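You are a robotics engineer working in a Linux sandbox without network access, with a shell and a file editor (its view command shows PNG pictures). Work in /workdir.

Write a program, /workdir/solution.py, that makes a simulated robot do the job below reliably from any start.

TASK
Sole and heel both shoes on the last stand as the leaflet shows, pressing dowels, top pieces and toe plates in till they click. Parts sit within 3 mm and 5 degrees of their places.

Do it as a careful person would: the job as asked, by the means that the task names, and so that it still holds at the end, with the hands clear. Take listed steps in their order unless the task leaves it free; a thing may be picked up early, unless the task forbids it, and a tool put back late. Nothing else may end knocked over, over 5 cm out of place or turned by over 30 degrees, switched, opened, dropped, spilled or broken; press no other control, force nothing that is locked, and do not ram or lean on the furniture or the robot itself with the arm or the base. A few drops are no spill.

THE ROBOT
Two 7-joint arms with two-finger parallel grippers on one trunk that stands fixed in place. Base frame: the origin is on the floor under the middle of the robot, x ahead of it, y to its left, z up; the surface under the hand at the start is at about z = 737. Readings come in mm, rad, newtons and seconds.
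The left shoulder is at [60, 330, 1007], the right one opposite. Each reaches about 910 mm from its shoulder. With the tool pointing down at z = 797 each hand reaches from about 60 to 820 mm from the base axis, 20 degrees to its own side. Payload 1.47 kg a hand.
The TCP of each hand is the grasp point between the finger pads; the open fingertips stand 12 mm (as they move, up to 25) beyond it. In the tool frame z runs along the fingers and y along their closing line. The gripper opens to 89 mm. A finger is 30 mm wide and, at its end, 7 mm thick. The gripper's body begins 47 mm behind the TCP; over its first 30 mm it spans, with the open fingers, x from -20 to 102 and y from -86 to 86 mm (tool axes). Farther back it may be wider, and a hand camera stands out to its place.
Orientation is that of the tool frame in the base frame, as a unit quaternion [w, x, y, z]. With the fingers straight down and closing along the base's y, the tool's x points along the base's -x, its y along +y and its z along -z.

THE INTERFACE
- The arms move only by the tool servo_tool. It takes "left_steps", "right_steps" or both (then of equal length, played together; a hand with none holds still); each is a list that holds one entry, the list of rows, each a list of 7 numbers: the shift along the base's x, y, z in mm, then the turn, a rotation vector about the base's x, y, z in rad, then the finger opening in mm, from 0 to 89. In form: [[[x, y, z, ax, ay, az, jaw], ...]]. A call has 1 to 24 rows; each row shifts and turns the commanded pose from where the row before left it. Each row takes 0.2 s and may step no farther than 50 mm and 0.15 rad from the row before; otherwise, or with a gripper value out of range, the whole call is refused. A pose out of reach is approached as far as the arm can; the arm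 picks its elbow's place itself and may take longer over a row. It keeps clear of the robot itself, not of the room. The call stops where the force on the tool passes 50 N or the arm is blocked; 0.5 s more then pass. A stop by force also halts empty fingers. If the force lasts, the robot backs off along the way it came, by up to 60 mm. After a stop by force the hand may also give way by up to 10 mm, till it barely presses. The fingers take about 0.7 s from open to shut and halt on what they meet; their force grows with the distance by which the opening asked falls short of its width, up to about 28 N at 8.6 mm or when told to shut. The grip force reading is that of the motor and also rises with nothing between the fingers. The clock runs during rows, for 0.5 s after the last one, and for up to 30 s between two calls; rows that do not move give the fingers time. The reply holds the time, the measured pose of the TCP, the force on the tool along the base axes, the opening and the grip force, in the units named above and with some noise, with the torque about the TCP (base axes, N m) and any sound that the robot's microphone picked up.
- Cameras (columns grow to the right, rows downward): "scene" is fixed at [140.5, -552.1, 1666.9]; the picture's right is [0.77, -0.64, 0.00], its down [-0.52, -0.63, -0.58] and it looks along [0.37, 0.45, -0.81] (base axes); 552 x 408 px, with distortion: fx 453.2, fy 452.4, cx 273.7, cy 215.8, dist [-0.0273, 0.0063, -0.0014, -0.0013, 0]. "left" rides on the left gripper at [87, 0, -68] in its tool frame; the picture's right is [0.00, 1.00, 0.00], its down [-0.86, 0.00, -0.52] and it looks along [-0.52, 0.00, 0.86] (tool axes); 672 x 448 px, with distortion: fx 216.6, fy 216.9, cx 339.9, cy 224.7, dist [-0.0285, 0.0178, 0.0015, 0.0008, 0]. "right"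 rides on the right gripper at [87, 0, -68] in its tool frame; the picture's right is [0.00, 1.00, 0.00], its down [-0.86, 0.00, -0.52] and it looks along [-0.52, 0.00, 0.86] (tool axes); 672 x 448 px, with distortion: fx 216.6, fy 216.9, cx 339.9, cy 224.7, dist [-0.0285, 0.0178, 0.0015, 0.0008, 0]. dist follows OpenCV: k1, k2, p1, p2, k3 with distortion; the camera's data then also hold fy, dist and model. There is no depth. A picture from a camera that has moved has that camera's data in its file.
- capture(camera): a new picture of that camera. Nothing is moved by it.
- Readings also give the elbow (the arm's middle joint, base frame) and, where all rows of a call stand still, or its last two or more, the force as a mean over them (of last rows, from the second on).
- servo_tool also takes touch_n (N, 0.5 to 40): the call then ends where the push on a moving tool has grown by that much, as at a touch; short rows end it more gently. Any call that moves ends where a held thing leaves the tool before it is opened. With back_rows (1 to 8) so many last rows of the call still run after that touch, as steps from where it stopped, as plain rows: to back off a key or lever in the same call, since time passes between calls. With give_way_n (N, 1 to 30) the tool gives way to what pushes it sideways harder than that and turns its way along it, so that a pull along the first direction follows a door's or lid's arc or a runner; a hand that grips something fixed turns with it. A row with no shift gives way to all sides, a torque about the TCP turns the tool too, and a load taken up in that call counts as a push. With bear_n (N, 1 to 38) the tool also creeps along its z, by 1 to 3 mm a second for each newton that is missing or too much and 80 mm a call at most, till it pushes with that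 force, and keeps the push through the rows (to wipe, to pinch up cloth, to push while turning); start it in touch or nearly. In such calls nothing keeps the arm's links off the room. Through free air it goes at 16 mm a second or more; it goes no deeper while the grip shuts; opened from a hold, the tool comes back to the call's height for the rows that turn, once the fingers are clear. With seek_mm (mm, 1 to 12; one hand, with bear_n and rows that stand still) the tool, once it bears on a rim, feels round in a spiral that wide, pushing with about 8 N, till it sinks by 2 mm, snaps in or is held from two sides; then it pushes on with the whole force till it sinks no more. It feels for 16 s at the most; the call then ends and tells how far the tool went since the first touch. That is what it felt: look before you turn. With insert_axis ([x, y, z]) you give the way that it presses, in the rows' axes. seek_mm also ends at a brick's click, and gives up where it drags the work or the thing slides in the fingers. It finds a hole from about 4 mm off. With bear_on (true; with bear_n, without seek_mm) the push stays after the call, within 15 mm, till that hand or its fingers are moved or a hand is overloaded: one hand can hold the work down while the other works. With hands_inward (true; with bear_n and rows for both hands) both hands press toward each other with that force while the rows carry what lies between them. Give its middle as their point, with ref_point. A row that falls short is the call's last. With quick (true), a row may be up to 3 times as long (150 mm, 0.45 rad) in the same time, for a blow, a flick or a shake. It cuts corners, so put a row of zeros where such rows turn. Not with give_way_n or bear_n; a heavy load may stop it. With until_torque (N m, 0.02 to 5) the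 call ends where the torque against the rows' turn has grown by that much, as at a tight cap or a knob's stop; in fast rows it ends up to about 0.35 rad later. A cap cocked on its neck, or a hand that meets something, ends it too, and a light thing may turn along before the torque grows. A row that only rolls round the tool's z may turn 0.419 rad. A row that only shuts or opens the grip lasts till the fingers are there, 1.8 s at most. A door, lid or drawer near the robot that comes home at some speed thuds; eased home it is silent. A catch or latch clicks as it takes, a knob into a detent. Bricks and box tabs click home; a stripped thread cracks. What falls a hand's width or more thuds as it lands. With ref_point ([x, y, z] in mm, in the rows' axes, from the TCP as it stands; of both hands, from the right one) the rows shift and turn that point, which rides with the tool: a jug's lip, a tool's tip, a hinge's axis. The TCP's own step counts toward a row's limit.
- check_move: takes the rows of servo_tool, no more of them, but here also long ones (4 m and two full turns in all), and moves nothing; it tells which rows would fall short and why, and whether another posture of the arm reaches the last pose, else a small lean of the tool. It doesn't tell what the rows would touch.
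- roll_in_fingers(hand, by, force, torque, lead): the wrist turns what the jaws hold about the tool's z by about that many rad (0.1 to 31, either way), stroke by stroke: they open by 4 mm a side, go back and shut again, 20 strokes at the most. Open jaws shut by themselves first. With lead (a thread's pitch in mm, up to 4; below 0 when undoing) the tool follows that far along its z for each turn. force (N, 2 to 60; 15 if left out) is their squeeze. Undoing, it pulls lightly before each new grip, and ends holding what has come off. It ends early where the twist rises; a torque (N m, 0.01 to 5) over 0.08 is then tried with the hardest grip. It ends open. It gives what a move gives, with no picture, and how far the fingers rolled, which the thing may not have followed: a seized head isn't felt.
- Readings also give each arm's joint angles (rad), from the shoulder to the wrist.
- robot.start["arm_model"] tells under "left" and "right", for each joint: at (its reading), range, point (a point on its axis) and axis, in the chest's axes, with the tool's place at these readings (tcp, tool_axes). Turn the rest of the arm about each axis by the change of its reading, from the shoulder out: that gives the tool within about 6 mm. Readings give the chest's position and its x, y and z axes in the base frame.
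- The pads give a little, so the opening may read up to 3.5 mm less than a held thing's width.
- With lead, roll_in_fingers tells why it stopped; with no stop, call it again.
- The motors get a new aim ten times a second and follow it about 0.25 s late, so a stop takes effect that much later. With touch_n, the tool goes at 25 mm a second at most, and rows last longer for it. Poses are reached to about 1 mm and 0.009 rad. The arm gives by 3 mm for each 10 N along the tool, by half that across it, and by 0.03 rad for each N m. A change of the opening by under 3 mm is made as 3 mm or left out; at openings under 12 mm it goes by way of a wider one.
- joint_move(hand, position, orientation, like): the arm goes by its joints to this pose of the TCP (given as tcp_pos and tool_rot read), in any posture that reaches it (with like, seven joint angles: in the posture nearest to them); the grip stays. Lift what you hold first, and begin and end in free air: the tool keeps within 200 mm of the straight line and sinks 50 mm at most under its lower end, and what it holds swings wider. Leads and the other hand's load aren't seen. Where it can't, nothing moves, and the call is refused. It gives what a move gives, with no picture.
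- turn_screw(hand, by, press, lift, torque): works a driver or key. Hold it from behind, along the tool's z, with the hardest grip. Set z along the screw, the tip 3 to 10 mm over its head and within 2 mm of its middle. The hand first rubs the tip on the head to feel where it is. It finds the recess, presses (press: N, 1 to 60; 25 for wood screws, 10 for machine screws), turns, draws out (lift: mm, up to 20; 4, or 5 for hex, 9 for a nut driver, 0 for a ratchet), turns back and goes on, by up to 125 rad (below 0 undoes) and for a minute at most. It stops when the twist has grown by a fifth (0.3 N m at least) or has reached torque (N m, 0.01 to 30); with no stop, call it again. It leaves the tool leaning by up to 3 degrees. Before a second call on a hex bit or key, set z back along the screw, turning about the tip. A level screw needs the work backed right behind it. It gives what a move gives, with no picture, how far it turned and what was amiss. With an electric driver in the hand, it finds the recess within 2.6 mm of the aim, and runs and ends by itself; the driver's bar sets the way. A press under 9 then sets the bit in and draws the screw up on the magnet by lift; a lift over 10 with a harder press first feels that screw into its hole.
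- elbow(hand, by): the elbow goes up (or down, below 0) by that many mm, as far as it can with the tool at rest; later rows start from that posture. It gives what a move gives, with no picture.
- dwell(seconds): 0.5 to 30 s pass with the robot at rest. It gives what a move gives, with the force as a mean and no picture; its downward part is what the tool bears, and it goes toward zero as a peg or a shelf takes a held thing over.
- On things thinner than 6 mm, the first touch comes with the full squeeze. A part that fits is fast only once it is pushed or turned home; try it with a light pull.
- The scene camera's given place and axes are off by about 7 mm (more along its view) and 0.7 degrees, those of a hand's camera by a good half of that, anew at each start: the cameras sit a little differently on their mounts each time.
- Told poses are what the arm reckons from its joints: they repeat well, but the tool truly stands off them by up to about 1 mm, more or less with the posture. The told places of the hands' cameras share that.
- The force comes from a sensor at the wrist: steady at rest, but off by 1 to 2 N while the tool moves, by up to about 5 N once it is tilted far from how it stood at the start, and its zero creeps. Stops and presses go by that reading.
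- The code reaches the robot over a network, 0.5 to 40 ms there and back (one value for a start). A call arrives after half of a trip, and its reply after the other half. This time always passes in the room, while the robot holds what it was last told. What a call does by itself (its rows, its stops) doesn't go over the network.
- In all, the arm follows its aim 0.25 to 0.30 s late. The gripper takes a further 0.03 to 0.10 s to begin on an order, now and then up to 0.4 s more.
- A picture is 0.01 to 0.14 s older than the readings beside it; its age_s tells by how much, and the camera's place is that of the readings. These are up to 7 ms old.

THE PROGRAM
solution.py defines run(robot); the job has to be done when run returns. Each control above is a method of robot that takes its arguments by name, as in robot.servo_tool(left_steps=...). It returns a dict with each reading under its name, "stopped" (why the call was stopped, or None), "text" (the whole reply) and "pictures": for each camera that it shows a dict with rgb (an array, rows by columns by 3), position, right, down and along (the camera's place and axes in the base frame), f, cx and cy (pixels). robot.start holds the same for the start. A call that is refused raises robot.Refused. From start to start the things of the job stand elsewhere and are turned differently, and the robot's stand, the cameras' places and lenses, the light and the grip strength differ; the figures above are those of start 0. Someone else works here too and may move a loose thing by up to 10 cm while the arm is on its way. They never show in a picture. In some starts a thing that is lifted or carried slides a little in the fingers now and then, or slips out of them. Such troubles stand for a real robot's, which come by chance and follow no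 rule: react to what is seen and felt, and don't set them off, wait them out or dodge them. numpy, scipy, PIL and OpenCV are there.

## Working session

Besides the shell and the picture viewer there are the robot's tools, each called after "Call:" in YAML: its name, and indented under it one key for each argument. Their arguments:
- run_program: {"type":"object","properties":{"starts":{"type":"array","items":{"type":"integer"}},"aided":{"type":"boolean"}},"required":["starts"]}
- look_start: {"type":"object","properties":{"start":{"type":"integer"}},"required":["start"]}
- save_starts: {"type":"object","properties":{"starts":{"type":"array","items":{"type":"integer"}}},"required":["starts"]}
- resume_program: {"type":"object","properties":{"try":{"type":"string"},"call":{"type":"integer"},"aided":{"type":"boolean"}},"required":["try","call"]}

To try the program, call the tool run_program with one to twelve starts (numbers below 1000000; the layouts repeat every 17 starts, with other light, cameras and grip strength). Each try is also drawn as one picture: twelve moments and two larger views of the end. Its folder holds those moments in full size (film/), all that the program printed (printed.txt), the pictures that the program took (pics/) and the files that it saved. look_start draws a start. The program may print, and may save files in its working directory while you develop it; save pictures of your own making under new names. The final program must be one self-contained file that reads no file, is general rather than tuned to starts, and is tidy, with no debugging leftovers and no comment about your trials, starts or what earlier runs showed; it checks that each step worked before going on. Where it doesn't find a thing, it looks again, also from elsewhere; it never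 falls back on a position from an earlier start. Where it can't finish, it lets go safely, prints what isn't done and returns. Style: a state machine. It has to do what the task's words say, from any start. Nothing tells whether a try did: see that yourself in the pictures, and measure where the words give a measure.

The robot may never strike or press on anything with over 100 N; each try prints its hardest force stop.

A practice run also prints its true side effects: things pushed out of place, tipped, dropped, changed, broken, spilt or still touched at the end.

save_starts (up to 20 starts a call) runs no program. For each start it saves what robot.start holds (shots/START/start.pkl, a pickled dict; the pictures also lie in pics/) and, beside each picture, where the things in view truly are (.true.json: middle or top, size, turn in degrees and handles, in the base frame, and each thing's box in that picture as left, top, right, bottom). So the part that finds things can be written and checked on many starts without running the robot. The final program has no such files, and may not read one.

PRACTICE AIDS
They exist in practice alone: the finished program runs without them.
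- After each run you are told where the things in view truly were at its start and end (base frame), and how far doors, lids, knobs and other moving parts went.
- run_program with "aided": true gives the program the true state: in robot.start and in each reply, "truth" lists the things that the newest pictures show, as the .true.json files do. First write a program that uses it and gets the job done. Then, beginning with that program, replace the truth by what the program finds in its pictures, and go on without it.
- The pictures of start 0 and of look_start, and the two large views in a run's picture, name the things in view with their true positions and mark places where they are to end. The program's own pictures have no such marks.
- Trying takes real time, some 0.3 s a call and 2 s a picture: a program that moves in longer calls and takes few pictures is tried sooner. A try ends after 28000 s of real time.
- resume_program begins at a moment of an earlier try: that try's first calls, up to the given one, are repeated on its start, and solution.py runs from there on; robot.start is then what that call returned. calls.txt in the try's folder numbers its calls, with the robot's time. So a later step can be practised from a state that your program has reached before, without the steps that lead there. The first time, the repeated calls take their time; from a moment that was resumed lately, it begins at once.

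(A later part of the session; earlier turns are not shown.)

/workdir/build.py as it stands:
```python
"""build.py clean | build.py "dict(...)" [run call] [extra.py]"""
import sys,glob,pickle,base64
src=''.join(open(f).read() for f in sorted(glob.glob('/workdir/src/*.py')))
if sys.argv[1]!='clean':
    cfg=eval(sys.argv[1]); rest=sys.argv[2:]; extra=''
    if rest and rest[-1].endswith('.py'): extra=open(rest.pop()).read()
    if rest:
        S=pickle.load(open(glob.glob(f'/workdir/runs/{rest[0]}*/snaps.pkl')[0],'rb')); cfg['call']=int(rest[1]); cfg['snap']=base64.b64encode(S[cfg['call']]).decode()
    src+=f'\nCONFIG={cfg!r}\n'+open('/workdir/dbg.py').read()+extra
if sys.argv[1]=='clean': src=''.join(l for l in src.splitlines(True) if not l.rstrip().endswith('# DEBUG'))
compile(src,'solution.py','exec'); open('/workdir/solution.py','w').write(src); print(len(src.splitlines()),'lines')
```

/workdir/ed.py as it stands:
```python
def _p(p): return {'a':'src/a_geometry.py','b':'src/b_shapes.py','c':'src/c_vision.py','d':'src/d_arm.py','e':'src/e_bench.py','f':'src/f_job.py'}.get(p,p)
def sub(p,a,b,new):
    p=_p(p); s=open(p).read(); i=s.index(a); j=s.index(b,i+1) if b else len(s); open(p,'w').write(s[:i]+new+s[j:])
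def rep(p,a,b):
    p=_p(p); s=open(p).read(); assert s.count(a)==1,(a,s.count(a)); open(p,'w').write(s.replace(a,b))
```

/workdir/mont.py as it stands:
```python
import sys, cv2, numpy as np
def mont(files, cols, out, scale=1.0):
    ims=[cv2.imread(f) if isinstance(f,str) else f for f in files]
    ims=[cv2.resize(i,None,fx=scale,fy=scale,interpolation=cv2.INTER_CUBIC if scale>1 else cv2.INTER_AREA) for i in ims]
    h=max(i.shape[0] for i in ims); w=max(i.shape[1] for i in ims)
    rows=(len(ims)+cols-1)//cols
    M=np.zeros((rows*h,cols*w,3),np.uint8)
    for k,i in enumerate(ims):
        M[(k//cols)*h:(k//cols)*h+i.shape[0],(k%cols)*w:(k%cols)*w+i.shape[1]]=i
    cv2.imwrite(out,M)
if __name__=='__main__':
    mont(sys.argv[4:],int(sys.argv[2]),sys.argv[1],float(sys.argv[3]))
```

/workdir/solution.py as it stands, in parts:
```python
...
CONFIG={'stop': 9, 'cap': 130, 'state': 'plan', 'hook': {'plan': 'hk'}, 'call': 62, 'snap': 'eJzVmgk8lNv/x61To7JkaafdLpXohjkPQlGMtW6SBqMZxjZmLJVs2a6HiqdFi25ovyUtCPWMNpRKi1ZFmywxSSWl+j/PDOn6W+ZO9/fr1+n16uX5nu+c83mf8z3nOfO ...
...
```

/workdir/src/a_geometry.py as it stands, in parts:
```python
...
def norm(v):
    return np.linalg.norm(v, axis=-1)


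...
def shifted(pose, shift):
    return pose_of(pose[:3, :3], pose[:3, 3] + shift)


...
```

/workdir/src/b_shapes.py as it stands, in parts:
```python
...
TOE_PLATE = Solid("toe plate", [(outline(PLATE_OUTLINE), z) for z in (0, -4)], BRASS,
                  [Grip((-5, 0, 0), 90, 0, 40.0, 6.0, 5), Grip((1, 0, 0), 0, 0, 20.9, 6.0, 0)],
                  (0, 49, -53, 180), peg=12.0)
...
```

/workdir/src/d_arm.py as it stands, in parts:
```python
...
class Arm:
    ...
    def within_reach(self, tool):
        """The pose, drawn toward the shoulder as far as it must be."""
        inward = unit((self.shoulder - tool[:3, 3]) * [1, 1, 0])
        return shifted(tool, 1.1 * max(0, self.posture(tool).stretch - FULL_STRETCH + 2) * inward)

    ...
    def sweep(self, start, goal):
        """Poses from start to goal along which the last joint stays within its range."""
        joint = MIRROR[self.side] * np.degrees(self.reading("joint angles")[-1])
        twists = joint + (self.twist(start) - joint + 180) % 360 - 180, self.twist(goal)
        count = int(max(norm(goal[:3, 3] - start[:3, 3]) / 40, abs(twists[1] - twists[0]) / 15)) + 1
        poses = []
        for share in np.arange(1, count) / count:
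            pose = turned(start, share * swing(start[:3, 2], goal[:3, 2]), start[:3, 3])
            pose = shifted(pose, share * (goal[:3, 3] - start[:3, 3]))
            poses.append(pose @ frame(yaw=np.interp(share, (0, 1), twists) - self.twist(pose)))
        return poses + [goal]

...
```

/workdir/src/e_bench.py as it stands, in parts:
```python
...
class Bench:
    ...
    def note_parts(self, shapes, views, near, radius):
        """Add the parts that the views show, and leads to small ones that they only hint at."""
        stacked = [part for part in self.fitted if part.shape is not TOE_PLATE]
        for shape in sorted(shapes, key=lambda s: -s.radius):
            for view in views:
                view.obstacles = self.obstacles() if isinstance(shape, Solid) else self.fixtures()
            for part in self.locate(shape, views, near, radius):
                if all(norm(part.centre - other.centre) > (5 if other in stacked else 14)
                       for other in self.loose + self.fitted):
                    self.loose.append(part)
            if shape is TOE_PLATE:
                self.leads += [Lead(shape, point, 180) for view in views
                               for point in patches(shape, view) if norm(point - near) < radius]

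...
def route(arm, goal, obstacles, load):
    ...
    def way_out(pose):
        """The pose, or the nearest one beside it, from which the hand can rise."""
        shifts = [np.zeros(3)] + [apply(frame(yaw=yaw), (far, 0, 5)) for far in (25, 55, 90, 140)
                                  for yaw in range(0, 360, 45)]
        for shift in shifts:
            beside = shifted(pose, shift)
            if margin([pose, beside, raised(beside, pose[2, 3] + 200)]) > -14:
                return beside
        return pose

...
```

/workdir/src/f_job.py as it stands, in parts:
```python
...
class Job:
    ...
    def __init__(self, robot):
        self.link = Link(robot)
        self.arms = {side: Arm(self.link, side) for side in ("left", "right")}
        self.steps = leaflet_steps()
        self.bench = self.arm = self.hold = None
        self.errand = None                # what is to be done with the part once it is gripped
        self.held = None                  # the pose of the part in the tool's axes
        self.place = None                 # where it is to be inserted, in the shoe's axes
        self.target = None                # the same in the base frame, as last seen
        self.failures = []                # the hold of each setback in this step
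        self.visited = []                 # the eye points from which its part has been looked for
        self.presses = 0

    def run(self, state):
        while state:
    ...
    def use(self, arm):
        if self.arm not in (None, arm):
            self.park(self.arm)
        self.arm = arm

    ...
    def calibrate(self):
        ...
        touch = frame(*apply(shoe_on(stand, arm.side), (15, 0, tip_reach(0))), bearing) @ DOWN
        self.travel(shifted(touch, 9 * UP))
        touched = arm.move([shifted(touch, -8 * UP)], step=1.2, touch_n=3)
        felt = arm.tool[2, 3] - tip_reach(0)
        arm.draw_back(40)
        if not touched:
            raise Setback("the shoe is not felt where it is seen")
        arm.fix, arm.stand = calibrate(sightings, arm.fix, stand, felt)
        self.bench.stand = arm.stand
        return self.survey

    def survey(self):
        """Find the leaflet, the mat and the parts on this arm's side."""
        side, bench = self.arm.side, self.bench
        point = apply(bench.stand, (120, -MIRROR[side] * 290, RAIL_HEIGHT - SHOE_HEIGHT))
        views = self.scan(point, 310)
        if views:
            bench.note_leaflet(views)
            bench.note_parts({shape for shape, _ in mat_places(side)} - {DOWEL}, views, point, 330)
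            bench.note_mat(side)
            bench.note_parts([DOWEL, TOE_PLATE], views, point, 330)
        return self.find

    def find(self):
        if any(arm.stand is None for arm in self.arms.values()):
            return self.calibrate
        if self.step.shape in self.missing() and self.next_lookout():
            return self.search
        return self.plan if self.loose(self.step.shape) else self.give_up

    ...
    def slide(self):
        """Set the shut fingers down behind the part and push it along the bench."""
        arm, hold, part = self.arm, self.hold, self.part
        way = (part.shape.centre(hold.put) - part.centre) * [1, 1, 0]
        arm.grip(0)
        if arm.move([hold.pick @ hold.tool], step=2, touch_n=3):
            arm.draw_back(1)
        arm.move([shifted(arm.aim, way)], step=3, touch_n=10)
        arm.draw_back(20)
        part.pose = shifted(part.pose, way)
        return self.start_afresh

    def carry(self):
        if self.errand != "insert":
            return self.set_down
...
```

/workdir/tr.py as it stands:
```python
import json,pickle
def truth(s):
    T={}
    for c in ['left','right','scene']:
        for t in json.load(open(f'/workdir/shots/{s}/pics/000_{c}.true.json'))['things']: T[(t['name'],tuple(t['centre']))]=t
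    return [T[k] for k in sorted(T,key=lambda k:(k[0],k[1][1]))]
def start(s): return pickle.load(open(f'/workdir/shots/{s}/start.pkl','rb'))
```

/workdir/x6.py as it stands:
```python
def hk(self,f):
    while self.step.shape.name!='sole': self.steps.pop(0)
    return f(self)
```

```bash
cd /workdir && cat src/c_vision.py; cat dbg.py
```

```text
# ---------------------------------------------------------------- seeing

Sighting = namedtuple("Sighting", "pose quality seen")


def tone_of(rgb):
    log = np.log(np.maximum(rgb, 0) + 6.0)
    red, green, blue = log[..., 0], log[..., 1], log[..., 2]
    return np.stack([red - blue, 2 * green - red - blue, (red + green + blue) / 3], -1)


def bench_tone(rgb):
    """The tone of the grey-green bench and walls, which fill most of a wide view."""
    tone = tone_of(cv2.blur(rgb, (3, 3))[:380:3, ::3].astype(np.float32)).reshape(-1, 3)
    level = np.median(tone[:, 2])
    grey = (abs(tone[:, 0]) < 0.3) & (tone[:, 1] > 0) & (abs(tone[:, 2] - level) < 0.6)
    return np.median(tone[grey] if grey.any() else tone, 0)


def likeness(tone, colour):
    off = (tone - np.float32(colour.middle)) / np.float32(colour.spread)
    like = 1 / (1 + (off * off).sum(-1) ** 2)
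    return np.max([like] + [likeness(tone, sheen) for sheen in colour.sheens], 0)


def sample(image, uv, method=cv2.INTER_LINEAR):
    uv = np.clip(uv, -50, 2000).astype(np.float32)
    if uv.ndim == 2:
        return cv2.remap(image, uv[None], None, method)[0]
    return cv2.remap(image, uv, None, method)


def tip_reach(opening):
    """How far the fingertips stand beyond the TCP; the fingers swing on 55 mm links."""
    return np.sqrt(55.0 ** 2 - (opening / 2 - 8.94) ** 2) - 29.7


def finger_blocks(opening):
    """Point sets, in the tool's axes, whose hulls cover the gripper in its own camera."""
    half, tip = opening / 2, tip_reach(opening)
    blocks = [grid((-38, 38), (-55, 55), (-78, -90))]
    for side in (-1, 1):
        pad = np.r_[grid((-15, 15), (half, half + 7.5), (tip,)),
                    grid((-15, 15), (half, half + 11), (tip - 18, tip - 40))]
        links = np.r_[grid((-17, 17), (half + 2, half + 16), (tip - 39,)),
                      grid((-17, 17), (half + 40,), (tip - 58,)),
                      grid((-17, 17), (10, 60), (-80,))]
        blocks += [pad * [1, side, 1], links * [1, side, 1]]
    return blocks


class View:
    """A picture from a hand camera; fix is the camera's true pose in its told one."""

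    def __init__(self, picture, fix, grey, tool, opening, obstacles=None):
        self.rgb = np.ascontiguousarray(picture["rgb"], np.float32)
        self.tone = tone_of(cv2.GaussianBlur(self.rgb, (0, 0), 0.7)) - grey
        axes = np.column_stack([picture[k] for k in ("right", "down", "along")])
        self.told = pose_of(Rotation.from_matrix(axes).as_matrix(), picture["position"])
        self.pose = self.told @ fix
        self.focal = np.array([picture["f"], picture.get("fy", picture["f"])])
        self.middle = np.array([picture["cx"], picture["cy"]])
        self.lens = np.array(picture.get("dist", np.zeros(5)), float)
        self.tool, self.obstacles = tool, obstacles
        self.clear = np.ones(self.rgb.shape[:2], np.float32)
        self.hide([apply(tool, block) for block in finger_blocks(opening)])

    def project(self, points):
        local = (points - self.pose[:3, 3]) @ self.pose[:3, :3]
        depth = np.maximum(local[..., 2], 1.0)
        x, y = local[..., 0] / depth, local[..., 1] / depth
        r = np.minimum(x * x + y * y, 5.0)
        k1, k2, p1, p2, k3 = self.lens
        gain = 1 + r * (k1 + r * (k2 + r * k3)) + 2 * np.clip(p1 * y + p2 * x, -0.02, 0.02)
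        return np.stack([x * gain + p2 * r, y * gain + p1 * r], -1) * self.focal + self.middle

    def ray(self, uv):
        plain = (np.array(uv, float) - self.middle) / self.focal
        plain = cv2.undistortPoints(plain.reshape(1, 1, 2), np.eye(3), self.lens).ravel()
        return unit(self.pose[:3, :3] @ np.r_[plain, 1])

    def shows(self, points):
        """Which of the points are in the picture and hidden by nothing."""
        shown = sample(self.clear, self.project(points)) > 0.9
        return shown & (self.obstacles.free_share(self.pose[:3, 3], points) == 1) if self.obstacles else shown

    def scale(self, point):
        """Pixels to the mm at a point."""
        return self.focal[0] / max((point - self.pose[:3, 3]) @ self.pose[:3, 2], 40.0)

    def hide(self, blocks):
        """Mark as unseen whatever lies behind the hulls of these point sets."""
        for points in blocks:
            points = points[(points - self.pose[:3, 3]) @ self.pose[:3, 2] > 8]
            if len(points) > 2:
                hull = cv2.convexHull(self.project(points).round().astype(np.int32))
                cv2.fillConvexPoly(self.clear, hull, 0)
                cv2.polylines(self.clear, [hull], True, 0, 2)
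        return self


def find_edges(view, shape, pose, reach):
    """Look along the contour's normals, reach pixels each way, for the edge of the shape.

    Gives the contour's points, where they were found, their normals, their weights (nought where
    no edge shows) and which of them are in sight.  Where a wall shows, the edge may be its foot.
    """
    points, normal, wall = shape.contour(view, pose)
    at = view.project(apply(pose, points))
    steps = np.arange(-reach - 2, reach + wall.max() + 2.01, 0.5)
    lines = at[:, None] + steps[:, None] * normal[:, None]
    aside = normal[:, None, ::-1] * [0.8, -0.8]
    rgb = sum(sample(view.rgb, lines + k * aside, cv2.INTER_CUBIC) for k in (-1, 0, 1)) / 3
    inner = view.project(apply(pose, shape.inner))
    tones = sample(view.tone, inner)
    own = (likeness(tones, shape.colour) > 0.3) & (sample(view.clear, inner) > 0.9)
    colour = shape.colour
    if isinstance(shape, Sheet) and own.sum() > 8:
        colour = Colour(np.median(tones[own], 0), np.array(colour.spread) * [1, 1, 0.8])
    like = likeness(sample(view.tone, lines), colour)
    slope = norm(rgb[:, 4:] - rgb[:, :-4])
    before, peak, after = slope[:, 1:-3], slope[:, 2:-2], slope[:, 3:-1]
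    score = like[:, :-8] * (1 - shape.colour.rarity * like[:, 8:]) * peak / (peak + 20)
    score *= (peak >= before) & (peak >= after) & (peak > 7)
    steps = steps[4:-4]
    off = np.minimum(abs(steps), abs(steps - wall[:, None])) / reach
    score *= off <= 1
    best = np.arange(len(at)), np.argmax(score * np.exp(-0.7 * off ** 2), 1)
    bend = np.maximum(2 * peak[best] - before[best] - after[best], 1e-3)
    offset = steps[best[1]] + np.clip(0.25 * (after[best] - before[best]) / bend, -0.3, 0.3)
    found = at + offset[:, None] * normal
    in_sight = view.shows(apply(pose, points)) & (sample(view.clear, at + 2 * normal) > 0.9)
    weight = np.clip((score[best] - 0.04) / 0.12, 0, 1) * (sample(view.clear, found) > 0.9)
    weight *= in_sight * np.where(wall > 0.5, 0.4, 1.0)
    down_wall = np.where(wall < 2, 0.5 * (wall > 0), offset > wall / 2)
    return points - np.outer(down_wall * shape.thick, UP), found, normal, weight, in_sight


def edge_slopes(view, points, normal):
    """How fast points move along their normals in the picture as they move in space."""
    at = view.project(points)
    moved = view.project(points + 0.1 * np.eye(3)[:, None])
    return at, 10 * ((moved - at) * normal).sum(2).T


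def fit(shape, views, guess, slack, reach=3.0, axes=np.eye(3)):
    """Fit a shape's pose to the edges in the views, starting up to reach mm off.

    slack tells how far the pose may be from the guess: three shifts and three turns, along the
    columns of axes.  The last view is taken as exact; the others may each be a little off.
    """
    size = 7 + 3 * (len(views) - 1)
    stiffness = 1 / np.r_[slack, 0.25, [0.4] * (size - 7)] ** 2
    state, pose, start = np.zeros(size), guess, shape.centre(guess)
    for share in (1.0, 0.7, 0.45, 0.25, 0.0, 0.0):
        rows, misses, weights, widths, sights = [], [], [], [], []
        for i, view in enumerate(reversed(views)):
            own = slice(4 + 3 * i, 7 + 3 * i)
            placed = shifted(pose, state[own]) if i else pose
            pixels = np.clip(np.round(share * reach * view.scale(start)), 2, 24)
            points, found, normal, weight, in_sight = find_edges(view, shape, placed, pixels)
            points = apply(placed, points)
            at, slopes = edge_slopes(view, points, normal)
            row = np.zeros((len(points), size))
            row[:, :3] = slopes @ axes
            row[:, 3:6] = np.radians(np.cross(points - shape.centre(placed), slopes)) @ axes
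            row[:, 6] = 1
            if i:
                row[:, own] = slopes
            rows.append(row)
            misses.append(((found - at) * normal).sum(1) - state[6])
            weights.append(weight)
            widths.append(np.full(len(points), 0.3 * pixels))
            sights.append(in_sight)
        rows, misses, weights, widths, sights = map(
            np.concatenate, (rows, misses, weights, widths, sights))
        step = np.zeros(size)
        for _ in range(4):
            trust = weights / (1 + ((misses - rows @ step) / widths) ** 2) / np.maximum(widths, 0.8) ** 2
            step = np.linalg.solve(rows.T @ (rows * trust[:, None]) + np.diag(stiffness),
                                   rows.T @ (trust * misses) - stiffness * state)
        state += step
        pose = shifted(turned(pose, axes @ step[3:6], shape.centre(pose)), axes @ step[:3])
    hits = np.minimum(weights / 0.3, 1) / (1 + ((misses - rows @ step) / 0.9) ** 4)
    return Sighting(pose, hits.sum() / (sights.sum() + 3), sights.mean())


def way_up(views, pose):
    """A toe plate's pose, turned over if its grey pin is seen on the other face."""

    def warmth(view, points):
        return sample(view.tone, view.project(apply(upright, points)))[:, 0]

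    upright = pose if tilt_of(pose) < 90 else pose @ TOE_PLATE.overturn
    pin, face = grid((-1.5, 0, 1.5), (-1.5, 0, 1.5), (2,)), grid((-4, 0, 4), (-10, 10), (0,))
    faces = [(view, np.median(warmth(view, face))) for view in views
             if angle_between(apply(inverse(upright), view.pose[:3, 3]), UP) < 60]
    pin_shows = [warmth(view, pin).min() < 0.65 * brass for view, brass in faces if brass > 0.7]
    if not pin_shows:
        return pose
    return upright @ TOE_PLATE.overturn if all(pin_shows) else upright


def fit_resting(shape, views, guess, reach):
    """Fit a loose part; it is taken to rest on something level unless the views say otherwise."""
    seen = fit(shape, views, guess, [6, 6, 6, 6, 6, 8], reach)
    tilt, hinge = tilt_of(seen.pose), unit(np.cross(UP, seen.pose[:3, 2]))
    rest = abs(min(shape.rests, key=lambda pitch: tilt_of(seen.pose @ frame(pitch=-pitch))))
    doubt = 0.1 if isinstance(shape, Solid) else 0.02
    if abs(rest - tilt) < 30:
        resting = fit(shape, views, turned(seen.pose, (rest - tilt) * hinge, shape.centre(seen.pose)),
                      [6, 6, 6, 0.15, 8 if rest % 180 else 0.15, 8], 2,
                      np.column_stack([hinge, np.cross(UP, hinge), UP]))
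        if resting.quality > seen.quality - doubt:
            seen = resting
    return seen._replace(pose=way_up(views, seen.pose)) if shape is TOE_PLATE else seen


def leaflet_guess(views, level):
    """The pose in which the leaflet, leaning back on the bench, best covers what is white."""
    spots = grid(np.arange(300, 1200, 20), np.arange(-700, 701, 20), (level + 5,))
    rim, normal = along_loop(LEAFLET.loops[0], 45, 0)
    fields = [cv2.blur((likeness(view.tone, LEAFLET.colour) - 0.3) * view.clear, (7, 7)) for view in views]
    choices = []
    for yaw in range(-70, 71, 5):
        pose, score = frame(yaw=yaw, pitch=LEAFLET_LEAN), 0
        for (view, field), way in itertools.product(zip(views, fields), (-1, 1)):
            points = apply(pose, np.c_[rim + way * 18 * normal, np.zeros(len(rim))])
            score = score - way * sample(field, view.project(spots[:, None] + points)).sum(1)
        choices.append((score.max(), shifted(pose, spots[score.argmax()])))
    return max(choices, key=lambda choice: choice[0])[1]


def sheet_guesses(shape, view, plane, radius, yaws, count):
    """The best places for a sheet's upper face in a plane, within radius of its origin."""
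    cell = max(1.0, shape.radius / 40, radius / 130)
    half = int(shape.radius / cell) + 5
    span = int(radius / cell) + half
    y, x = np.mgrid[-span:span + 1, -span:span + 1] * cell
    uv = view.project(apply(plane, np.dstack([x, y, 0 * x])))
    field = sample((likeness(view.tone, shape.colour) - 0.5) * view.clear, uv)
    scores = []
    for yaw in yaws:
        spin = turn_matrix([0, 0, yaw])[:2, :2]
        mask = np.zeros((2 * half + 1,) * 2, np.uint8)
        for loops, value in ((shape.loops, 1), (shape.holes, 0)):
            for loop in loops:
                corners = ((loop - shape.middle[:2]) @ spin.T / cell + half) * 16
                cv2.fillPoly(mask, [corners.round().astype(np.int32)], value, shift=4)
        ring = cv2.dilate(mask, np.ones((7, 7), np.uint8)) - mask
        band = mask - cv2.erode(mask, None, iterations=int(20 / cell))
        template = np.float32(band / band.sum() - ring / ring.sum())
        scores.append(cv2.matchTemplate(field, template, cv2.TM_CCORR))
    which, score = np.argmax(scores, 0), np.max(scores, 0)
    guesses = []
    while len(guesses) < count and score.max() > 0.12:
        row, column = np.unravel_index(np.argmax(score), score.shape)
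        x, y = (np.array([column, row]) - span + half) * cell
        middle = frame(*-shape.middle - shape.thick / 2 * UP)
        guesses.append(plane @ frame(x, y, 0, yaws[which[row, column]]) @ middle)
        cv2.circle(score, (int(column), int(row)), int((10 + shape.radius / 8) / cell), 0, -1)
    return guesses


def patches(shape, view):
    """Where the lines of sight through the patches of the shape's colour and size meet the bench."""
    mask = np.uint8((likeness(view.tone, shape.colour._replace(sheens=())) > 0.4) & (view.clear > 0))
    _, _, stats, middles = cv2.connectedComponentsWithStats(mask)
    eye, points = view.pose[:3, 3], []
    for area, middle in zip(stats[1:, cv2.CC_STAT_AREA], middles[1:]):
        if area >= 10:
            way = 800 * view.ray(middle)
            share = view.obstacles.free_share(eye, (eye + way)[None])[0]
            if 0.05 < share < 1 and 35 < area / view.scale(eye + share * way) ** 2 < 1500:
                points.append(eye + share * way)
    return points


def solid_spots(shape, views):
    """Where a solid may be: where its patches meet in the two views, or just over the bench."""
    eyes = np.array([view.pose[:3, 3] for view in views])
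    points = [patches(shape, view) for view in views]
    spots = []
    for pair in itertools.product(*points):
        rays = unit(np.array(pair) - eyes)
        lengths = np.linalg.lstsq(rays.T * [1, -1], eyes[1] - eyes[0], rcond=None)[0]
        ends = eyes + lengths[:, None] * rays
        if norm(ends[0] - ends[1]) < 6 and 0 < (ends - pair)[:, 2].max() < 50:
            spots.append(ends.mean(0))
    for eye, hits in zip(eyes, points):
        for point, height in itertools.product(hits, (6, 14)):
            spot = point + (eye - point) * height / max(eye[2] - point[2], 50)
            if all(norm(spot - other) > 4 for other in spots):
                spots.append(spot)
    return spots


def cover(shape, views, pose):
    """How well a solid at this pose covers a patch of its colour, and no more."""
    score = 0.0
    for view in views:
        points, normal, _ = shape.contour(view, pose)
        at = view.project(apply(pose, points))
        inside, outside = likeness(sample(view.tone, np.stack([at - 1.5 * normal, at + 2 * normal])),
                                   shape.colour)
        shown = view.shows(apply(pose, points))
        score += ((inside - outside) * shown).sum() / (shown.sum() + 3)
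    return score / len(views)


def solid_guesses(shape, views, spot):
    """The likeliest poses of a solid round a spot, one for each way in which it can rest."""
    choices = [[frame(*spot - sunk * UP) for sunk in (0, 5, 10)] if shape is DOWEL and not pitch else
               [frame(*spot, yaw, pitch) @ frame(*-shape.middle) for yaw in range(0, 360, 15)]
               for pitch in shape.rests if pitch < 180]
    best = [max(poses, key=lambda pose: cover(shape, views, pose)) for poses in choices]
    return [pose for pose in best if cover(shape, views, pose) > 0.15]


def calibrate(edges, fix, stand, touch):
    """The camera's fix and the stand's pose that agree best with all the views of the stand.

    edges are the views, each with the stand's edges as found in it; touch is the heel seat's
    height as felt, or None.
    """

    def unpack(x):
        return fix @ pose_of(turn_matrix(x[3:6]), x[:3]), stand @ frame(*x[6:10])

    def misses(x):
        new_fix, new_stand = unpack(x)
        parts = []
        for (view, (points, found, normal, weight, _)), error in zip(edges, x[10:].reshape(-1, 6)):
            view.pose = view.told @ new_fix @ pose_of(turn_matrix(error[3:]), error[:3])
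            parts.append(((view.project(apply(new_stand, points)) - found) * normal).sum(1) * weight)
        beliefs = np.r_[new_fix[:3, 3] / 7, turn_vector(new_fix) / 0.5,
                        (x[10:].reshape(-1, 6) / [0.3, 0.3, 0.3, 0.1, 0.1, 0.1]).ravel(),
                        0.0 if touch is None else (new_stand[2, 3] - touch) / 0.15]
        return np.concatenate(parts), beliefs

    x = np.zeros(10 + 6 * len(edges))
    for _ in range(5):
        seen, beliefs = misses(x)
        now = np.r_[seen, beliefs]
        slopes = np.stack([np.concatenate(misses(x + 0.01 * e)) - now for e in np.eye(len(x))], 1) * 100
        width = max(0.5, 2 * np.median(abs(seen[seen != 0])))
        trust = np.r_[2 / (1 + (seen / width) ** 2), np.ones(len(beliefs))]
        x -= np.linalg.solve(slopes.T @ (slopes * trust[:, None]), slopes.T @ (trust * now))
    return unpack(x)




# ================= development only =================
import pickle as _pk, time as _time, os as _os, traceback as _tb, builtins as _bi, io as _io, base64 as _b64, zlib as _zl
np.set_printoptions(precision=2, suppress=True, linewidth=220)
_LOG = open('log.txt', 'w') if not globals().get('OFFLINE') else None
def _log(*a):
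    if _LOG: _bi.print(*a, file=_LOG); _LOG.flush()
    else: _bi.print(*a)
def print(*a):
    _log('>>>', *a)
    if _LOG and (CONFIG.get('loud') or CONFIG.get('snap') or 'Traceback' in str(a[0])): _bi.print(*a)
_S = dict(calls=0, pics=0, quiet=0, t0=_time.time(), snap=0)
_SHAPES = {f'{k}': v for k, v in list(globals().items()) if isinstance(v, Shape)}
_SHAPES.update({f'SHOE_{k}': v for k, v in SHOES.items()}); _SHAPES.update({f'SOLE_{k}': v for k, v in SOLES.items()}); _SHAPES.update({f'CORK_{k}': v for k, v in CORKS.items()})
def _ps(p): return f'{p[:3,3]} yaw {yaw_of(p):.1f} tilt {tilt_of(p):.1f}'
_call = Link.call
def _call2(self, control, **a):
    r = _call(self, control, **a); _S['calls'] += 1
    if control == 'capture':
        _S['pics'] += 1
        if 'truth' in r: _S['truth'] = r['truth']
        return r
    h = a.get('hand') or ('left' if 'left_steps' in a else 'right')
    rows = a.get(h + '_steps', [[]])[0]
    ex = {k: v for k, v in r.items() if not (k.startswith('left_') or k.startswith('right_') or 'joints allow' in k or k in ('stopped', 'text', 'clock', 'chest position', 'chest axes', 'pictures', 'truth'))}
    _log(f'   #{_S["calls"]} t{r["clock"]:.0f} {h[0]} {control if control!="servo_tool" else len(rows)}', np.sum(rows, 0)[:3] if rows else '', f'j{rows[-1][6]:.0f}' if rows else '',
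         {k: v for k, v in a.items() if 'steps' not in k and k != 'insert_axis'} or '', '->', r[h + '_tcp_pos'], 'F', r[h + '_contact_force'], 'o', r[h + '_opening'], 'g', r[h + '_grip_force'],
         'q567', np.degrees(r[h + '_joint angles'][4:]).round(), (r['stopped'] or '')[:70], ex or '')
    return r
Link.call = _call2
_view = Arm.view
def _view2(self, picture, obstacles=None):
    v = _view(self, picture, obstacles); v.n = _S['pics']
    if _LOG:
        p = {k: x for k, x in picture.items() if k != 'rgb'}; p['png'] = cv2.imencode('.png', np.ascontiguousarray(picture['rgb'][:, :, ::-1]))[1]
        _pk.dump(dict(picture=p, fix=self.fix, grey=self.grey, tool=self.tool, opening=self.opening, obstacles=obstacles and obstacles.__dict__, truth=_S.get('truth')), open(f'view_{v.n:03d}.pkl', 'wb'))
        _log(f'   view {v.n} {self.side}')
    return v
Arm.view = _view2
_fit = fit
_FITS = []
def fit(shape, views, guess, slack, *a, **k):
    s = _fit(shape, views, guess, slack, *a, **k)
    if not _S['quiet']:
        _log(f'  fit {shape.name} v{[v.n for v in views]} q{s.quality:.2f} s{s.seen:.2f} {_ps(s.pose)} d', shape.centre(s.pose) - shape.centre(guess), turn_vector(s.pose @ inverse(guess)))
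        _FITS.append(([k for k, v in _SHAPES.items() if v is shape][0], [v.n for v in views], s.pose))
    return s
_locate = Bench.locate
def _locate2(self, shape, views, *a, **k):
    _S['quiet'] += 1; t = _time.time()
    try: r = _locate(self, shape, views, *a, **k)
    finally: _S['quiet'] -= 1
    _log(f'  locate {shape.name} v{[v.n for v in views]} {_time.time()-t:.1f}s', *[_ps(p.pose) for p in r])
    for p in r: _FITS.append(([k for k, v in _SHAPES.items() if v is shape][0], [v.n for v in views], p.pose))
    return r
Bench.locate = _locate2
_cal = calibrate
def calibrate(*a):
    f, s = _cal(*a); _log('  calibrate', len(a[0]), f[:3, 3], turn_vector(f), _ps(s), a[3]); return f, s
class _P(_pk.Pickler):
    def persistent_id(s, o):
        if isinstance(o, Shape): return ('shape', [k for k, v in _SHAPES.items() if v is o][0])
        if isinstance(o, Link): return ('link', '')
        if isinstance(o, View): return ('none', '')
        if isinstance(o, type) and globals().get(o.__name__) is o: return ('class', o.__name__)
class _OldHold:
    def __new__(c, *a): return object.__new__(c)
def _unpickle(data, link):
    class U(_pk.Unpickler):
        def persistent_load(s, p): return dict(shape=_SHAPES.get(p[1]), link=link, none=None)[p[0]] if p[0] != 'class' else _OldHold if p[1] == 'Hold' and CONFIG.get('old') else globals()[p[1]]
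    return U(_io.BytesIO(data)).load()
def _wrap(name):
    f = getattr(Job, name)
    def g(self):
        _log(f'== {name} [{20-len(self.steps)}]', self.steps and f'{self.step.shape.name} {self.step.side}', f'call {_S["calls"]} real {_time.time()-_S["t0"]:.0f}')
        if _LOG and name in ('find', 'plan', 'align', 'insert', 'press', 'inspect', 'recover', 'search', 'grasp', 'finish'):
            b = _io.BytesIO(); _P(b).dump((name, self.__dict__)); _SNAPS.setdefault(_S['calls'], _zl.compress(b.getvalue()))
        if name == 'find' and (20 - len(self.steps) >= CONFIG.get('stop', 99) or _S['calls'] > CONFIG.get('cap', 850)): return None
        if name == 'find' and 20 - len(self.steps) in CONFIG.get('skip', ()):
            self.steps.pop(0); return self.find if self.steps else self.finish
        if name in CONFIG.get('hook', {}): return globals()[CONFIG['hook'][name]](self, f)
        if name == 'approach':
            h = self.hold; _log(f'  plan {h.arm.side} cost {h.cost:.0f} w{h.grip.width} {tuple(h.manner)} pick {_ps(h.pick@h.tool)} put {_ps(h.put@h.tool)}')
            if h.cost > 90 or self.errand != 'insert': print('HOLD', h.arm.side[0], round(h.cost), round(h.grip.width), tuple(map(int, h.manner)), 'via ' + self.errand if self.errand != 'insert' else '')
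        return f(self)
    g.__name__ = name
    setattr(Job, name, g)
_SNAPS = {}
_names = list(Job.__dict__)
for _n in _names[_names.index('find_stand'):]:
    if not _n.startswith('_'): _wrap(_n)
_run = run
def run(robot):
    try:
        if CONFIG.get('snap'):
            link = Link(robot); job = Job.__new__(Job)
            name, job.__dict__ = _unpickle(_zl.decompress(_b64.b64decode(CONFIG['snap'])), link)
            _S['calls'] = CONFIG['call']
            if not hasattr(job, 'failures'):
                job.failures, job.visited, job.place, job.presses, job.hold = [], [], None, 0, None
                for a in job.arms.values(): a.load = 0
                job.bench.leads = [Lead(*l, 180) for l in job.bench.leads]
            job.run(getattr(job, CONFIG.get('state', name)))
        else: _run(robot)
    except Exception:
        print(_tb.format_exc())
    finally:
        _pk.dump(_FITS, open('fits.pkl', 'wb')); _pk.dump(_SNAPS, open('snaps.pkl', 'wb'))
        print(f'calls {_S["calls"]} pics {_S["pics"]} real {_time.time()-_S["t0"]:.0f}')
```

```bash
cd /workdir && cat sm.py lg.py off.py; ls runs | tail -8; ./lg.py 025 'slide' 'zzzz' 230 | head -70
```

```text
#!/usr/bin/env python3
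# sm.py run[/start] [-a]: one line per step; without -a only the steps with something to note
import sys,re,glob
pat=sys.argv[1].replace('/','_start'); ALL='-a' in sys.argv
for d in sorted(glob.glob('/workdir/runs/'+pat) or glob.glob('/workdir/runs/'+pat+'_*'),key=lambda d:int(d.split('start')[-1])):
    steps={}; cur=None; last=''
    for l in open(d+'/log.txt'):
        m=re.match(r'== (\w+) \[(\d+)\] (.*) call (\d+)',l)
        if m:
            cur=steps.setdefault(int(m[2]),[m[3].replace(' right',' R').replace(' left',' L')+' #'+m[4]+':'])
            if m[1] in('search','give_up','put_down','set_aside'): cur.append(m[1].upper()[:6])
        elif l.startswith('>>> calls'): last=l[4:].strip()
        elif l.startswith('>>>') and cur is not None:
            t=re.sub(r'\s+',' ',l[4:].strip()).replace('[ ','[').replace(' ]',']'); t=re.sub(r'^short [a-z ]+','sh ',t); t=re.sub(r'(\d\.\d)\d(?=[ \]])',r'\1',t) if not t.startswith('seen') else t[:10]+re.sub(r'(\d\.\d)\d',r'\1',t[10:])
            t=re.sub(r'stopped in row \d+ \(\w+ hand\): ','',t)
            cur.append(t[:70])
        elif re.match(r'\w+Error',l): cur.append(l.strip())
        elif 'thud' in l: cur.append('THUD')
    n=int(d.split('start')[-1]); print('#',d.split('/')[-1],f'L{n%17}',last,'steps',max(steps))
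    for k,v in steps.items():
        t=' | '.join(v); t=re.sub(r'(SEARCH \| ){2,}',lambda m:f'SEARCHx{m[0].count("S")} | ',t)
        if ALL or re.search(r'SEARCHx|Setback|NOT|GIVE|Error|THUD|seek [^89]|rubbed|slid \[[^\]]*[2-9]\.|HOLD . (1[3-9]|[2-9]\d)\d|via|pressed 0',t): print(' ',k,t[:int(sys.argv[-1]) if sys.argv[-1].isdigit() and len(sys.argv)>2 else 420])
#!/usr/bin/env python3
# lg.py run/start 'from regex' 'to regex' [width] : compact slice of a log
import sys,re,glob
d=(glob.glob('/workdir/runs/'+sys.argv[1].replace('/','_start')) or glob.glob(f'/workdir/runs/{sys.argv[1]}*'))[0]
on=False; w=int(sys.argv[4]) if len(sys.argv)>4 else 190
for l in open(d+'/log.txt'):
    if on and re.search(sys.argv[3],l): break
    if not on and re.search(sys.argv[2],l): on=True
    if not on: continue
    if not (len(sys.argv)>5 and 'q' in sys.argv[5]): l=re.sub(r' q567 \[[^]]*\]','',l)
    l=re.sub(r"'stops so far': '[^']*',? ?",'',l)
    l=re.sub(r"'stopped in row[^']*': (\"[^\"]*\"|'[^']*'),? ?",'',l)
    l=re.sub(r'stopped in row (\d+) \(\w+ hand\): the force on the tool changed by as m\w*',r'TOUCH\1',l)
    l=re.sub(r'stopped in row (\d+) \(\w+ hand\):',r'STOP\1',l)
    l=re.sub(r"\{'touch_n': (\d+)\}",r'T\1',l); l=l.replace('{}','').replace('np.float64','')
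    l=re.sub(r'Grip\(at=.*?width=([\d.]+).*?\)',r'w\1',l)
    l=re.sub(r'\s+',' ',l).replace('[ ','[').replace(' ]',']').replace(', ',' ').strip()
    if l.startswith('view'): continue
    print(l[:w])
import glob,time,sys,pickle,zlib
OFFLINE=True; CONFIG={}
for f in sorted(glob.glob('/workdir/src/*.py')): exec(compile(open(f).read(),f,'exec'))
exec(compile(open('/workdir/dbg.py').read(),'dbg.py','exec'))
from tr import *
from mont import mont
SH=_SHAPES; ps=_ps; ST=_S; rawfit=_fit
def rd(run): return (glob.glob(f'/workdir/runs/{run}') or glob.glob('/workdir/runs/'+run.replace('/','_start')) or glob.glob(f'/workdir/runs/{run}*'))[0]
def view(run,n):
    d=pickle.load(open(f'{rd(run)}/view_{int(n):03d}.pkl','rb')); p=d['picture']; p['rgb']=cv2.imdecode(p['png'],1)[:,:,::-1]
    o=None
    if d['obstacles']: o=Obstacles.__new__(Obstacles); o.__dict__=d['obstacles']
    v=View(p,d['fix'],d['grey'],d['tool'],d['opening'],o); v.n=int(n); v.truth=d.get('truth'); return v
def snap(run,call=None):
    S=pickle.load(open(rd(run)+'/snaps.pkl','rb'))
    class R: start=start(0)
    job=Job.__new__(Job); name,job.__dict__=_unpickle(zlib.decompress(S[call if call is not None else min(S)]),Link(R)); return job
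def draw(im,v,shape,pose,c=(0,255,0),sc=1,o=(0,0)):
    P=apply(pose,shape.contour(v,pose)[0])
    for p,s in zip(v.project(P),v.shows(P)): cv2.circle(im,tuple(((p+.5-o)*sc-.5).round().astype(int)),0 if sc<2 else 1,c if s else (0,0,255),-1)
def image(v,sc=1): return cv2.resize(np.ascontiguousarray(v.rgb[:,:,::-1].astype(np.uint8)),None,fx=sc,fy=sc,interpolation=cv2.INTER_CUBIC if sc>1 else cv2.INTER_AREA)
if __name__=='__main__':
    # off.py cols scale run:n ...   (suffix - for no overlay)
    cols,sc=int(sys.argv[1]),float(sys.argv[2]); ims=[]
    for a in sys.argv[3:]:
        if ':' in a: run,a=a.split(':')
        v=view(run,a.rstrip('-')); im=image(v,sc)
        if not a.endswith('-'):
            for k,ns,pose in pickle.load(open(rd(run)+'/fits.pkl','rb')):
                if v.n in ns: draw(im,v,SH[k],pose,(0,255,0),sc)
        cv2.putText(im,f'{run}:{a}',(5,20),0,0.6,(0,255,255),2); ims.append(im)
    mont(ims,cols,'/workdir/v/a.png')
021_start24
021_start4
021_start8
021_start9
022_start8
023_start25
024_start25
025_start25
>>> HOLD l 93 0 (0 180 -24) via slide
#65 t132 l 24 [400.49 -46.35 -210.07] j8 -> [770.7 284.2 829.5] F [-0.7 -0.4 0.5] o 7.6 g 0.0
#66 t133 l 3 [33.37 -3.86 -17.51] j8 -> [804.1 280.8 811.3] F [-0.3 0.1 0.2] o 7.6 g 0.1
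fit sole v[1] q0.96 s0.89 [769.91 103.24 759.88] yaw 77.1 tilt 5.0 d [-1.06 1.77 0.06] [-0.15 -1.04 0.01]
#68 t135 l 7 [38.94 -65.6 -6.39] j8 -> [843.1 215.7 804.1] F [-0.5 0.1 0.1] o 7.6 g 0.0
fit sole v[1 2] q0.95 s0.74 [770.19 103.18 759.69] yaw 77.1 tilt 5.0 d [0.28 -0.06 -0.23] [0. 0.12 -0.]
fit sole v[1 2] q0.52 s0.74 [765.58 102.4 749.27] yaw 75.3 tilt 0.2 d [-1.41 -1.61 -1.85] [-0.18 -0.02 -1.86]
== slide [8] sole left call 69 real 13
#70 t137 l 5 [0. 0. 0.] j0 -> [843.1 215.7 804.3] F [-0.3 -0.1 0.1] o 0.0 g 22.4
#71 t140 l 11 [8.4 -3.56 -18.87] j0 T3 -> [851.9 211.7 785.6] F [0.1 -0.1 -0.7] o 0.0 g 22.7
#72 t143 l 13 [-38.22 7.17 0.] j0 T10 -> [814.8 219.6 786.0] F [2.6 -0.4 1.1] o 0.0 g 22.8
#73 t144 l 4 [0. 0. 20.] j0 -> [813.8 219.8 806.2] F [0.0 0.0 0.0] o 0.0 g 22.9
== start_afresh [8] sole left call 73 real 30
== recover [8] sole left call 73 real 30
== find [8] sole left call 73 real 30
== search [8] sole left call 73 real 30
#74 t150 l 19 [-63.2 14.33 65.2] j89 -> [750.9 234.8 871.1] F [0.0 -0.2 -0.1] o 88.9 g 0.1
#76 t152 l 7 [-18.88 40.62 -20.75] j89 -> [731.8 275.3 850.4] F [0.3 -0.3 0.2] o 88.9 g 0.1
locate sole v[3 4] 0.8s [733.18 114.95 758.94] yaw 71.7 tilt 4.7
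== find [8] sole left call 77 real 37
== plan [8] sole left call 77 real 37
== approach [8] sole left call 77 real 38
plan left cost 98 w77.8 (False 0 -16) pick [778.09 251.41 776.67] yaw 71.8 tilt 168.7 put [641.33 140.45 914.46] yaw 5.3 tilt 164.0
>>> HOLD l 98 78 (0 0 -16)
#78 t158 l 24 [33.75 -45.56 -4.94] j86 -> [764.9 228.8 845.3] F [-0.1 -0.1 0.0] o 86.0 g 0.1
#79 t159 l 1 [0. 0. 0.] j86 -> [764.8 229.1 844.9] F [0.0 0.0 -0.1] o 86.0 g 0.1
#80 t160 l elbow {'hand': 'left' 'by': 14.225897836826562} -> [765.4 228.9 845.3] F [-0.1 -0.2 -0.3] o 86.0 g 0.1
fit sole v[5] q0.97 s1.00 [732.86 114.91 759.61] yaw 71.7 tilt 5.0 d [-0.25 -0.08 0.08] [-0.28 0.22 -0.04]
#82 t162 l 10 [11.35 18.97 -49.55] j86 -> [776.4 248.5 795.4] F [0.1 -0.2 -0.1] o 86.0 g 0.1
fit sole v[5 6] q0.88 s1.00 [733.04 114.59 759.69] yaw 71.7 tilt 5.0 d [0.16 -0.31 0.09] [0.1 0.26 0.]
fit sole v[5 6] q0.54 s1.00 [731.8 113.65 750.07] yaw 71.4 tilt 0.4 d [-0.64 -1.16 -1.53] [-0.43 0.08 -0.36]
== grasp [8] sole left call 83 real 46
#84 t164 l 6 [1.65 2.83 -18.94] j86 T5 -> [778.3 251.3 776.5] F [0.1 -0.3 0.2] o 86.0 g 0.1
#85 t166 l 5 [0. 0. 0.] j66 -> [778.1 251.2 777.3] F [1.0 -0.5 2.7] o 77.8 g 27.9
#86 t168 l 4 [-0.09 0.12 30.7] j66 -> [778.7 251.2 807.2] F [0.4 -0.3 -0.6] o 77.8 g 28.0
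== carry [8] sole left call 86 real 51
#87 t169 l 24 [-132.17 -100.39 269.18] j66 -> [785.3 251.5 807.7] F [-0.1 -0.2 -0.6] o 77.8 g 27.9 {'left hand out of reach approached as far as the arm can': 'row 1 (row 1: the arm is stretched; short by 23.0 mm and 0.0 rad)'}
#88 t171 l 24 [-143.7 -111.3 168.68] j66 -> [785.5 251.5 807.7] F [-0.2 -0.6 -0.8] o 77.8 g 28.3 {'left hand out of reach approached as far as the arm can': 'row 1 (row 1: the arm is stretched; short by 27.0 mm and 0.0 rad)'}
#89 t172 l 24 [-143.9 -111.3 168.68] j66 -> [785.5 251.5 807.7] F [-0.1 -0.6 -0.8] o 77.8 g 28.1 {'left hand out of reach approached as far as the arm can': 'row 1 (row 1: the arm is stretched; short by 28.0 mm and 0.0 rad)'}
#90 t178 l 8 [-69.14 7.47 231.13] j66 T6 -> [748.4 255.3 933.7] F [0.1 0.0 -0.2] o 65.9 g 0.0 STOP5 the held thing left the tool; the comman
>>> Setback: the arm does not get there
== recover [8] sole left call 90 real 64
#91 t180 l 6 [0. 0. 0.] j86 -> [748.4 255.3 933.4] F [0.1 0.2 -0.3] o 85.7 g 0.1
#92 t181 l 4 [0. 0. 21.6] j86 -> [748.6 255.4 955.5] F [-0.1 -0.1 0.0] o 85.7 g 0.0
== find [8] sole left call 92 real 66
== search [8] sole left call 92 real 66
#93 t183 l 5 [-34.89 -65.25 13.77] j89 -> [713.2 190.3 968.9] F [-0.1 -0.2 0.2] o 88.6 g 0.2
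#95 t186 l 13 [-31.29 10.95 -12.48] j89 -> [682.6 200.0 957.2] F [-0.3 -0.1 0.0] o 88.6 g 0.0
locate sole v[7 8] 0.2s
== find [8] sole left call 96 real 71
== search [8] sole left call 96 real 71
#97 t192 l 24 [48.3 39.85 -85.8] j89 -> [731.2 241.0 870.9] F [-0.2 0.0 0.3] o 88.6 g 0.1
#99 t195 l 12 [-36.97 21.13 -15.14] j89 -> [694.1 261.9 855.2] F [-0.3 0.1 0.1] o 88.6 g 0.1
locate sole v[9 10] 0.8s [667.51 144.81 762.83] yaw 59.2 tilt 7.7
== find [8] sole left call 100 real 79
== plan [8] sole left call 100 real 79
== approach [8] sole left call 100 real 80
plan left cost 112 w77.8 (False 0 -8) pick [741.83 264.28 776.97] yaw 58.4 tilt 174.1 put [638.24 140.16 912.89] yaw 5.3 tilt 172.0
>>> HOLD l 112 78 (0 0 -8)
#101 t201 l 23 [-19.38 -12.13 -20.26] j86 -> [674.2 249.1 835.2] F [0.0 -0.2 0.3] o 85.7 g 0.1
fit sole v[11] q0.95 s0.89 [667.77 144.09 763.12] yaw 59.3 tilt 8.4 d [0.1 -0.64 0.08] [0.32 0.76 0.06]
#103 t203 l 7 [69.34 12.68 -38.79] j86 -> [743.7 261.4 795.7] F [-0.3 0.3 0.0] o 85.7 g 0.1
fit sole v[11 12] q0.96 s0.94 [667.15 145.04 762.98] yaw 59.2 tilt 8.3 d [-0.5 0.87 -0.41] [-0.25 -0.13 -0.06]
fit sole v[11 12] q0.36 s0.94 [667.54 145.12 751.13] yaw 58.8 tilt 0.2 d [0.58 0. -1.84] [-0.13 0.13 -0.1]
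== grasp [8] sole left call 104 real 87
#105 t205 l 6 [-2. 2.93 -19.54] j86 T5 -> [741.4 264.4 776.6] F [-0.2 -0.4 0.3] o 85.7 g 0.0
#106 t207 l 5 [0. 0. 0.] j66 -> [741.5 264.4 776.8] F [0.1 -0.3 0.9] o 77.8 g 27.6
#107 t208 l 4 [-0.13 -0.08 30.35] j66 -> [740.9 264.8 806.4] F [-0.1 -0.1 -0.6] o 77.8 g 28.5
== carry [8] sole left call 107 real 94
#108 t210 l 24 [-102.89 -124.29 143.6] j66 -> [761.8 285.7 809.0] F [0.0 -0.4 -0.4] o 77.8 g 27.5 {'left hand out of reach approached as far as the arm can': 'row 2 (row 2: the arm is stretched; short by 31.0 mm and 0.0 rad)'}
```

```bash
cd /workdir && cat > e1.py <<'EOF'
from ed import *
rep('e','''            beside = shifted(pose, shift)
''','''            beside = arm.within_reach(shifted(pose, shift))
''')
rep('d','''            pose = shifted(pose, share * (goal[:3, 3] - start[:3, 3]))
''','''            pose = self.within_reach(shifted(pose, share * (goal[:3, 3] - start[:3, 3])))
''')
rep('e','''        stacked = [part for part in self.fitted if part.shape is not TOE_PLATE]
''','''
        def distinct(part, other):
            small = isinstance(part.shape, Solid) and isinstance(other.shape, Solid)
            return norm(part.centre - other.centre) > (20 if small else 5 if other in self.fitted else 14)

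''')
rep('e','''                if all(norm(part.centre - other.centre) > (5 if other in stacked else 14)
                       for other in self.loose + self.fitted):
''','''                if all(distinct(part, other) for other in self.loose + self.fitted):
''')
rep('f','''        self.presses = 0

    def run''','''        self.unsurveyed = []              # the sides of the bench that have to be looked over
        self.presses = 0

    def run''')
rep('f','''        self.bench.stand = arm.stand
        return self.survey
''','''        self.bench.stand = arm.stand
        self.unsurveyed.append(arm.side)
        return self.find
''')
rep('f','''        """Find the leaflet, the mat and the parts on this arm's side."""
        side, bench = self.arm.side, self.bench
''','''        """Find the leaflet, the mat and the parts on one side of the bench."""
        side, bench = self.unsurveyed.pop(), self.bench
        self.use(self.arms[side])
''')
rep('f','''    def find(self):
''','''    def find(self):
        if self.unsurveyed:
            return self.survey
''')
rep('f','''        """Set the shut fingers down behind the part and push it along the bench."""
        arm, hold, part = self.arm, self.hold, self.part
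''','''        """Push the part along the bench with shut fingers; its mat may be dragged along."""
        arm, hold, part, bench = self.arm, self.hold, self.part, self.bench
''')
rep('f','''        part.pose = shifted(part.pose, way)
        return self.start_afresh
''','''        part.pose = shifted(part.pose, way)
        bench.loose = [other for other in bench.loose if other is part or norm(other.centre - part.centre) > 330]
        self.unsurveyed.append(arm.side)
        return self.start_afresh
''')
EOF
python3 e1.py && python3 - <<'EOF'
s=open('/workdir/dbg.py').read()
s=s.replace("            job.run(getattr(job, CONFIG.get('state', name)))","            if not hasattr(job, 'unsurveyed'): job.unsurveyed = []\n            job.run(getattr(job, CONFIG.get('state', name)))")
open('/workdir/dbg.py','w').write(s)
EOF
python3 build.py "dict(stop=9,cap=130,state='plan',hook=dict(plan='hk'))" 023_start25 62 x6.py
```

```text
1850 lines
```

Call:
resume_program:
  try: "023_start25"
  call: 62

```text
start 25: the program ran to its end; ended at 227 s after 51 calls; force stops 0; side effects: none; picture: runs/026_start25/film.png
truly, at the start (base frame, mm): steel shank middle [563.0, -386.0, 770.0], turned -2.0 degrees; cork filler middle [633.0, -326.0, 770.0], turned -2.0 degrees; leather sole middle [637.0, -139.0, 778.0], turned -2.0 degrees; dark heel lift middle [533.0, -235.0, 771.0], turned -2.0 degrees; pale heel lift middle [732.0, -242.0, 771.0], turned -2.0 degrees; dark heel lift middle [632.0, -239.0, 771.0], turned -2.0 degrees; steel shank middle [473.0, 486.0, 770.0], turned 15.0 degrees; cork filler middle [555.0, 443.0, 770.0], turned 15.0 degrees; leather sole middle [792.0, 203.0, 755.0], turned 77.0 degrees; dark heel lift middle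 [478.0, 332.0, 771.0], turned 15.0 degrees; pale heel lift middle [671.0, 384.0, 771.0], turned 15.0 degrees; dark heel lift middle [574.0, 358.0, 771.0], turned 15.0 degrees; heel dowel middle [656.0, -388.0, 779.0], turned -2.0 degrees; heel dowel middle [701.0, -389.0, 779.0], turned -2.0 degrees; rubber top piece middle [529.0, -323.0, 772.0], turned -2.0 degrees; toe plate middle [769.0, -348.0, 767.0], turned -140.0 degrees
truly, at the end (base frame, mm): steel shank middle [597.0, 18.0, 879.0], turned 5.0 degrees; cork filler middle [633.0, -326.0, 770.0], turned -2.0 degrees; leather sole middle [637.0, -139.0, 778.0], turned -2.0 degrees; dark heel lift middle [533.0, -235.0, 771.0], turned -2.0 degrees; pale heel lift middle [732.0, -242.0, 771.0], turned -2.0 degrees; dark heel lift middle [632.0, -239.0, 771.0], turned -2.0 degrees; steel shank middle [463.0, 493.0, 770.0], turned 15.0 degrees; cork filler middle [544.0, 449.0, 770.0], turned 14.0 degrees; leather sole middle [602.0, 138.0, 884.0], turned 5.0 degrees; dark heel lift middle [466.0, 339.0, 771.0], turned 15.0 degrees; pale heel lift middle [659.0, 389.0, 771.0], turned 14.0 degrees; dark heel lift middle [563.0, 364.0, 771.0], turned 15.0 degrees; heel dowel middle [656.0, -388.0, 779.0], turned -2.0 degrees; heel dowel middle [701.0, -389.0, 779.0], turned -2.0 degrees; rubber top piece middle [529.0, -323.0, 772.0], turned -2.0 degrees; toe plate middle [769.0, -348.0, 767.0], turned -140.0 degrees
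HOLD l 93 0 (0, 180, -24) via slide
HOLD l 79 0 (0, 180, -24) via slide
slid [-0.25 -0.65 -0.1 ] [-0.55 -0.19 -0.11]
short sole 0.3
seen 0.96 [ 0.   -0.43 -0.38] [-0.03  0.06  0.39]
before 0.3
calls 113 pics 12 real 115
```

```bash
cd /workdir && python3 build.py "dict(stop=1)"
```

```text
1847 lines
```

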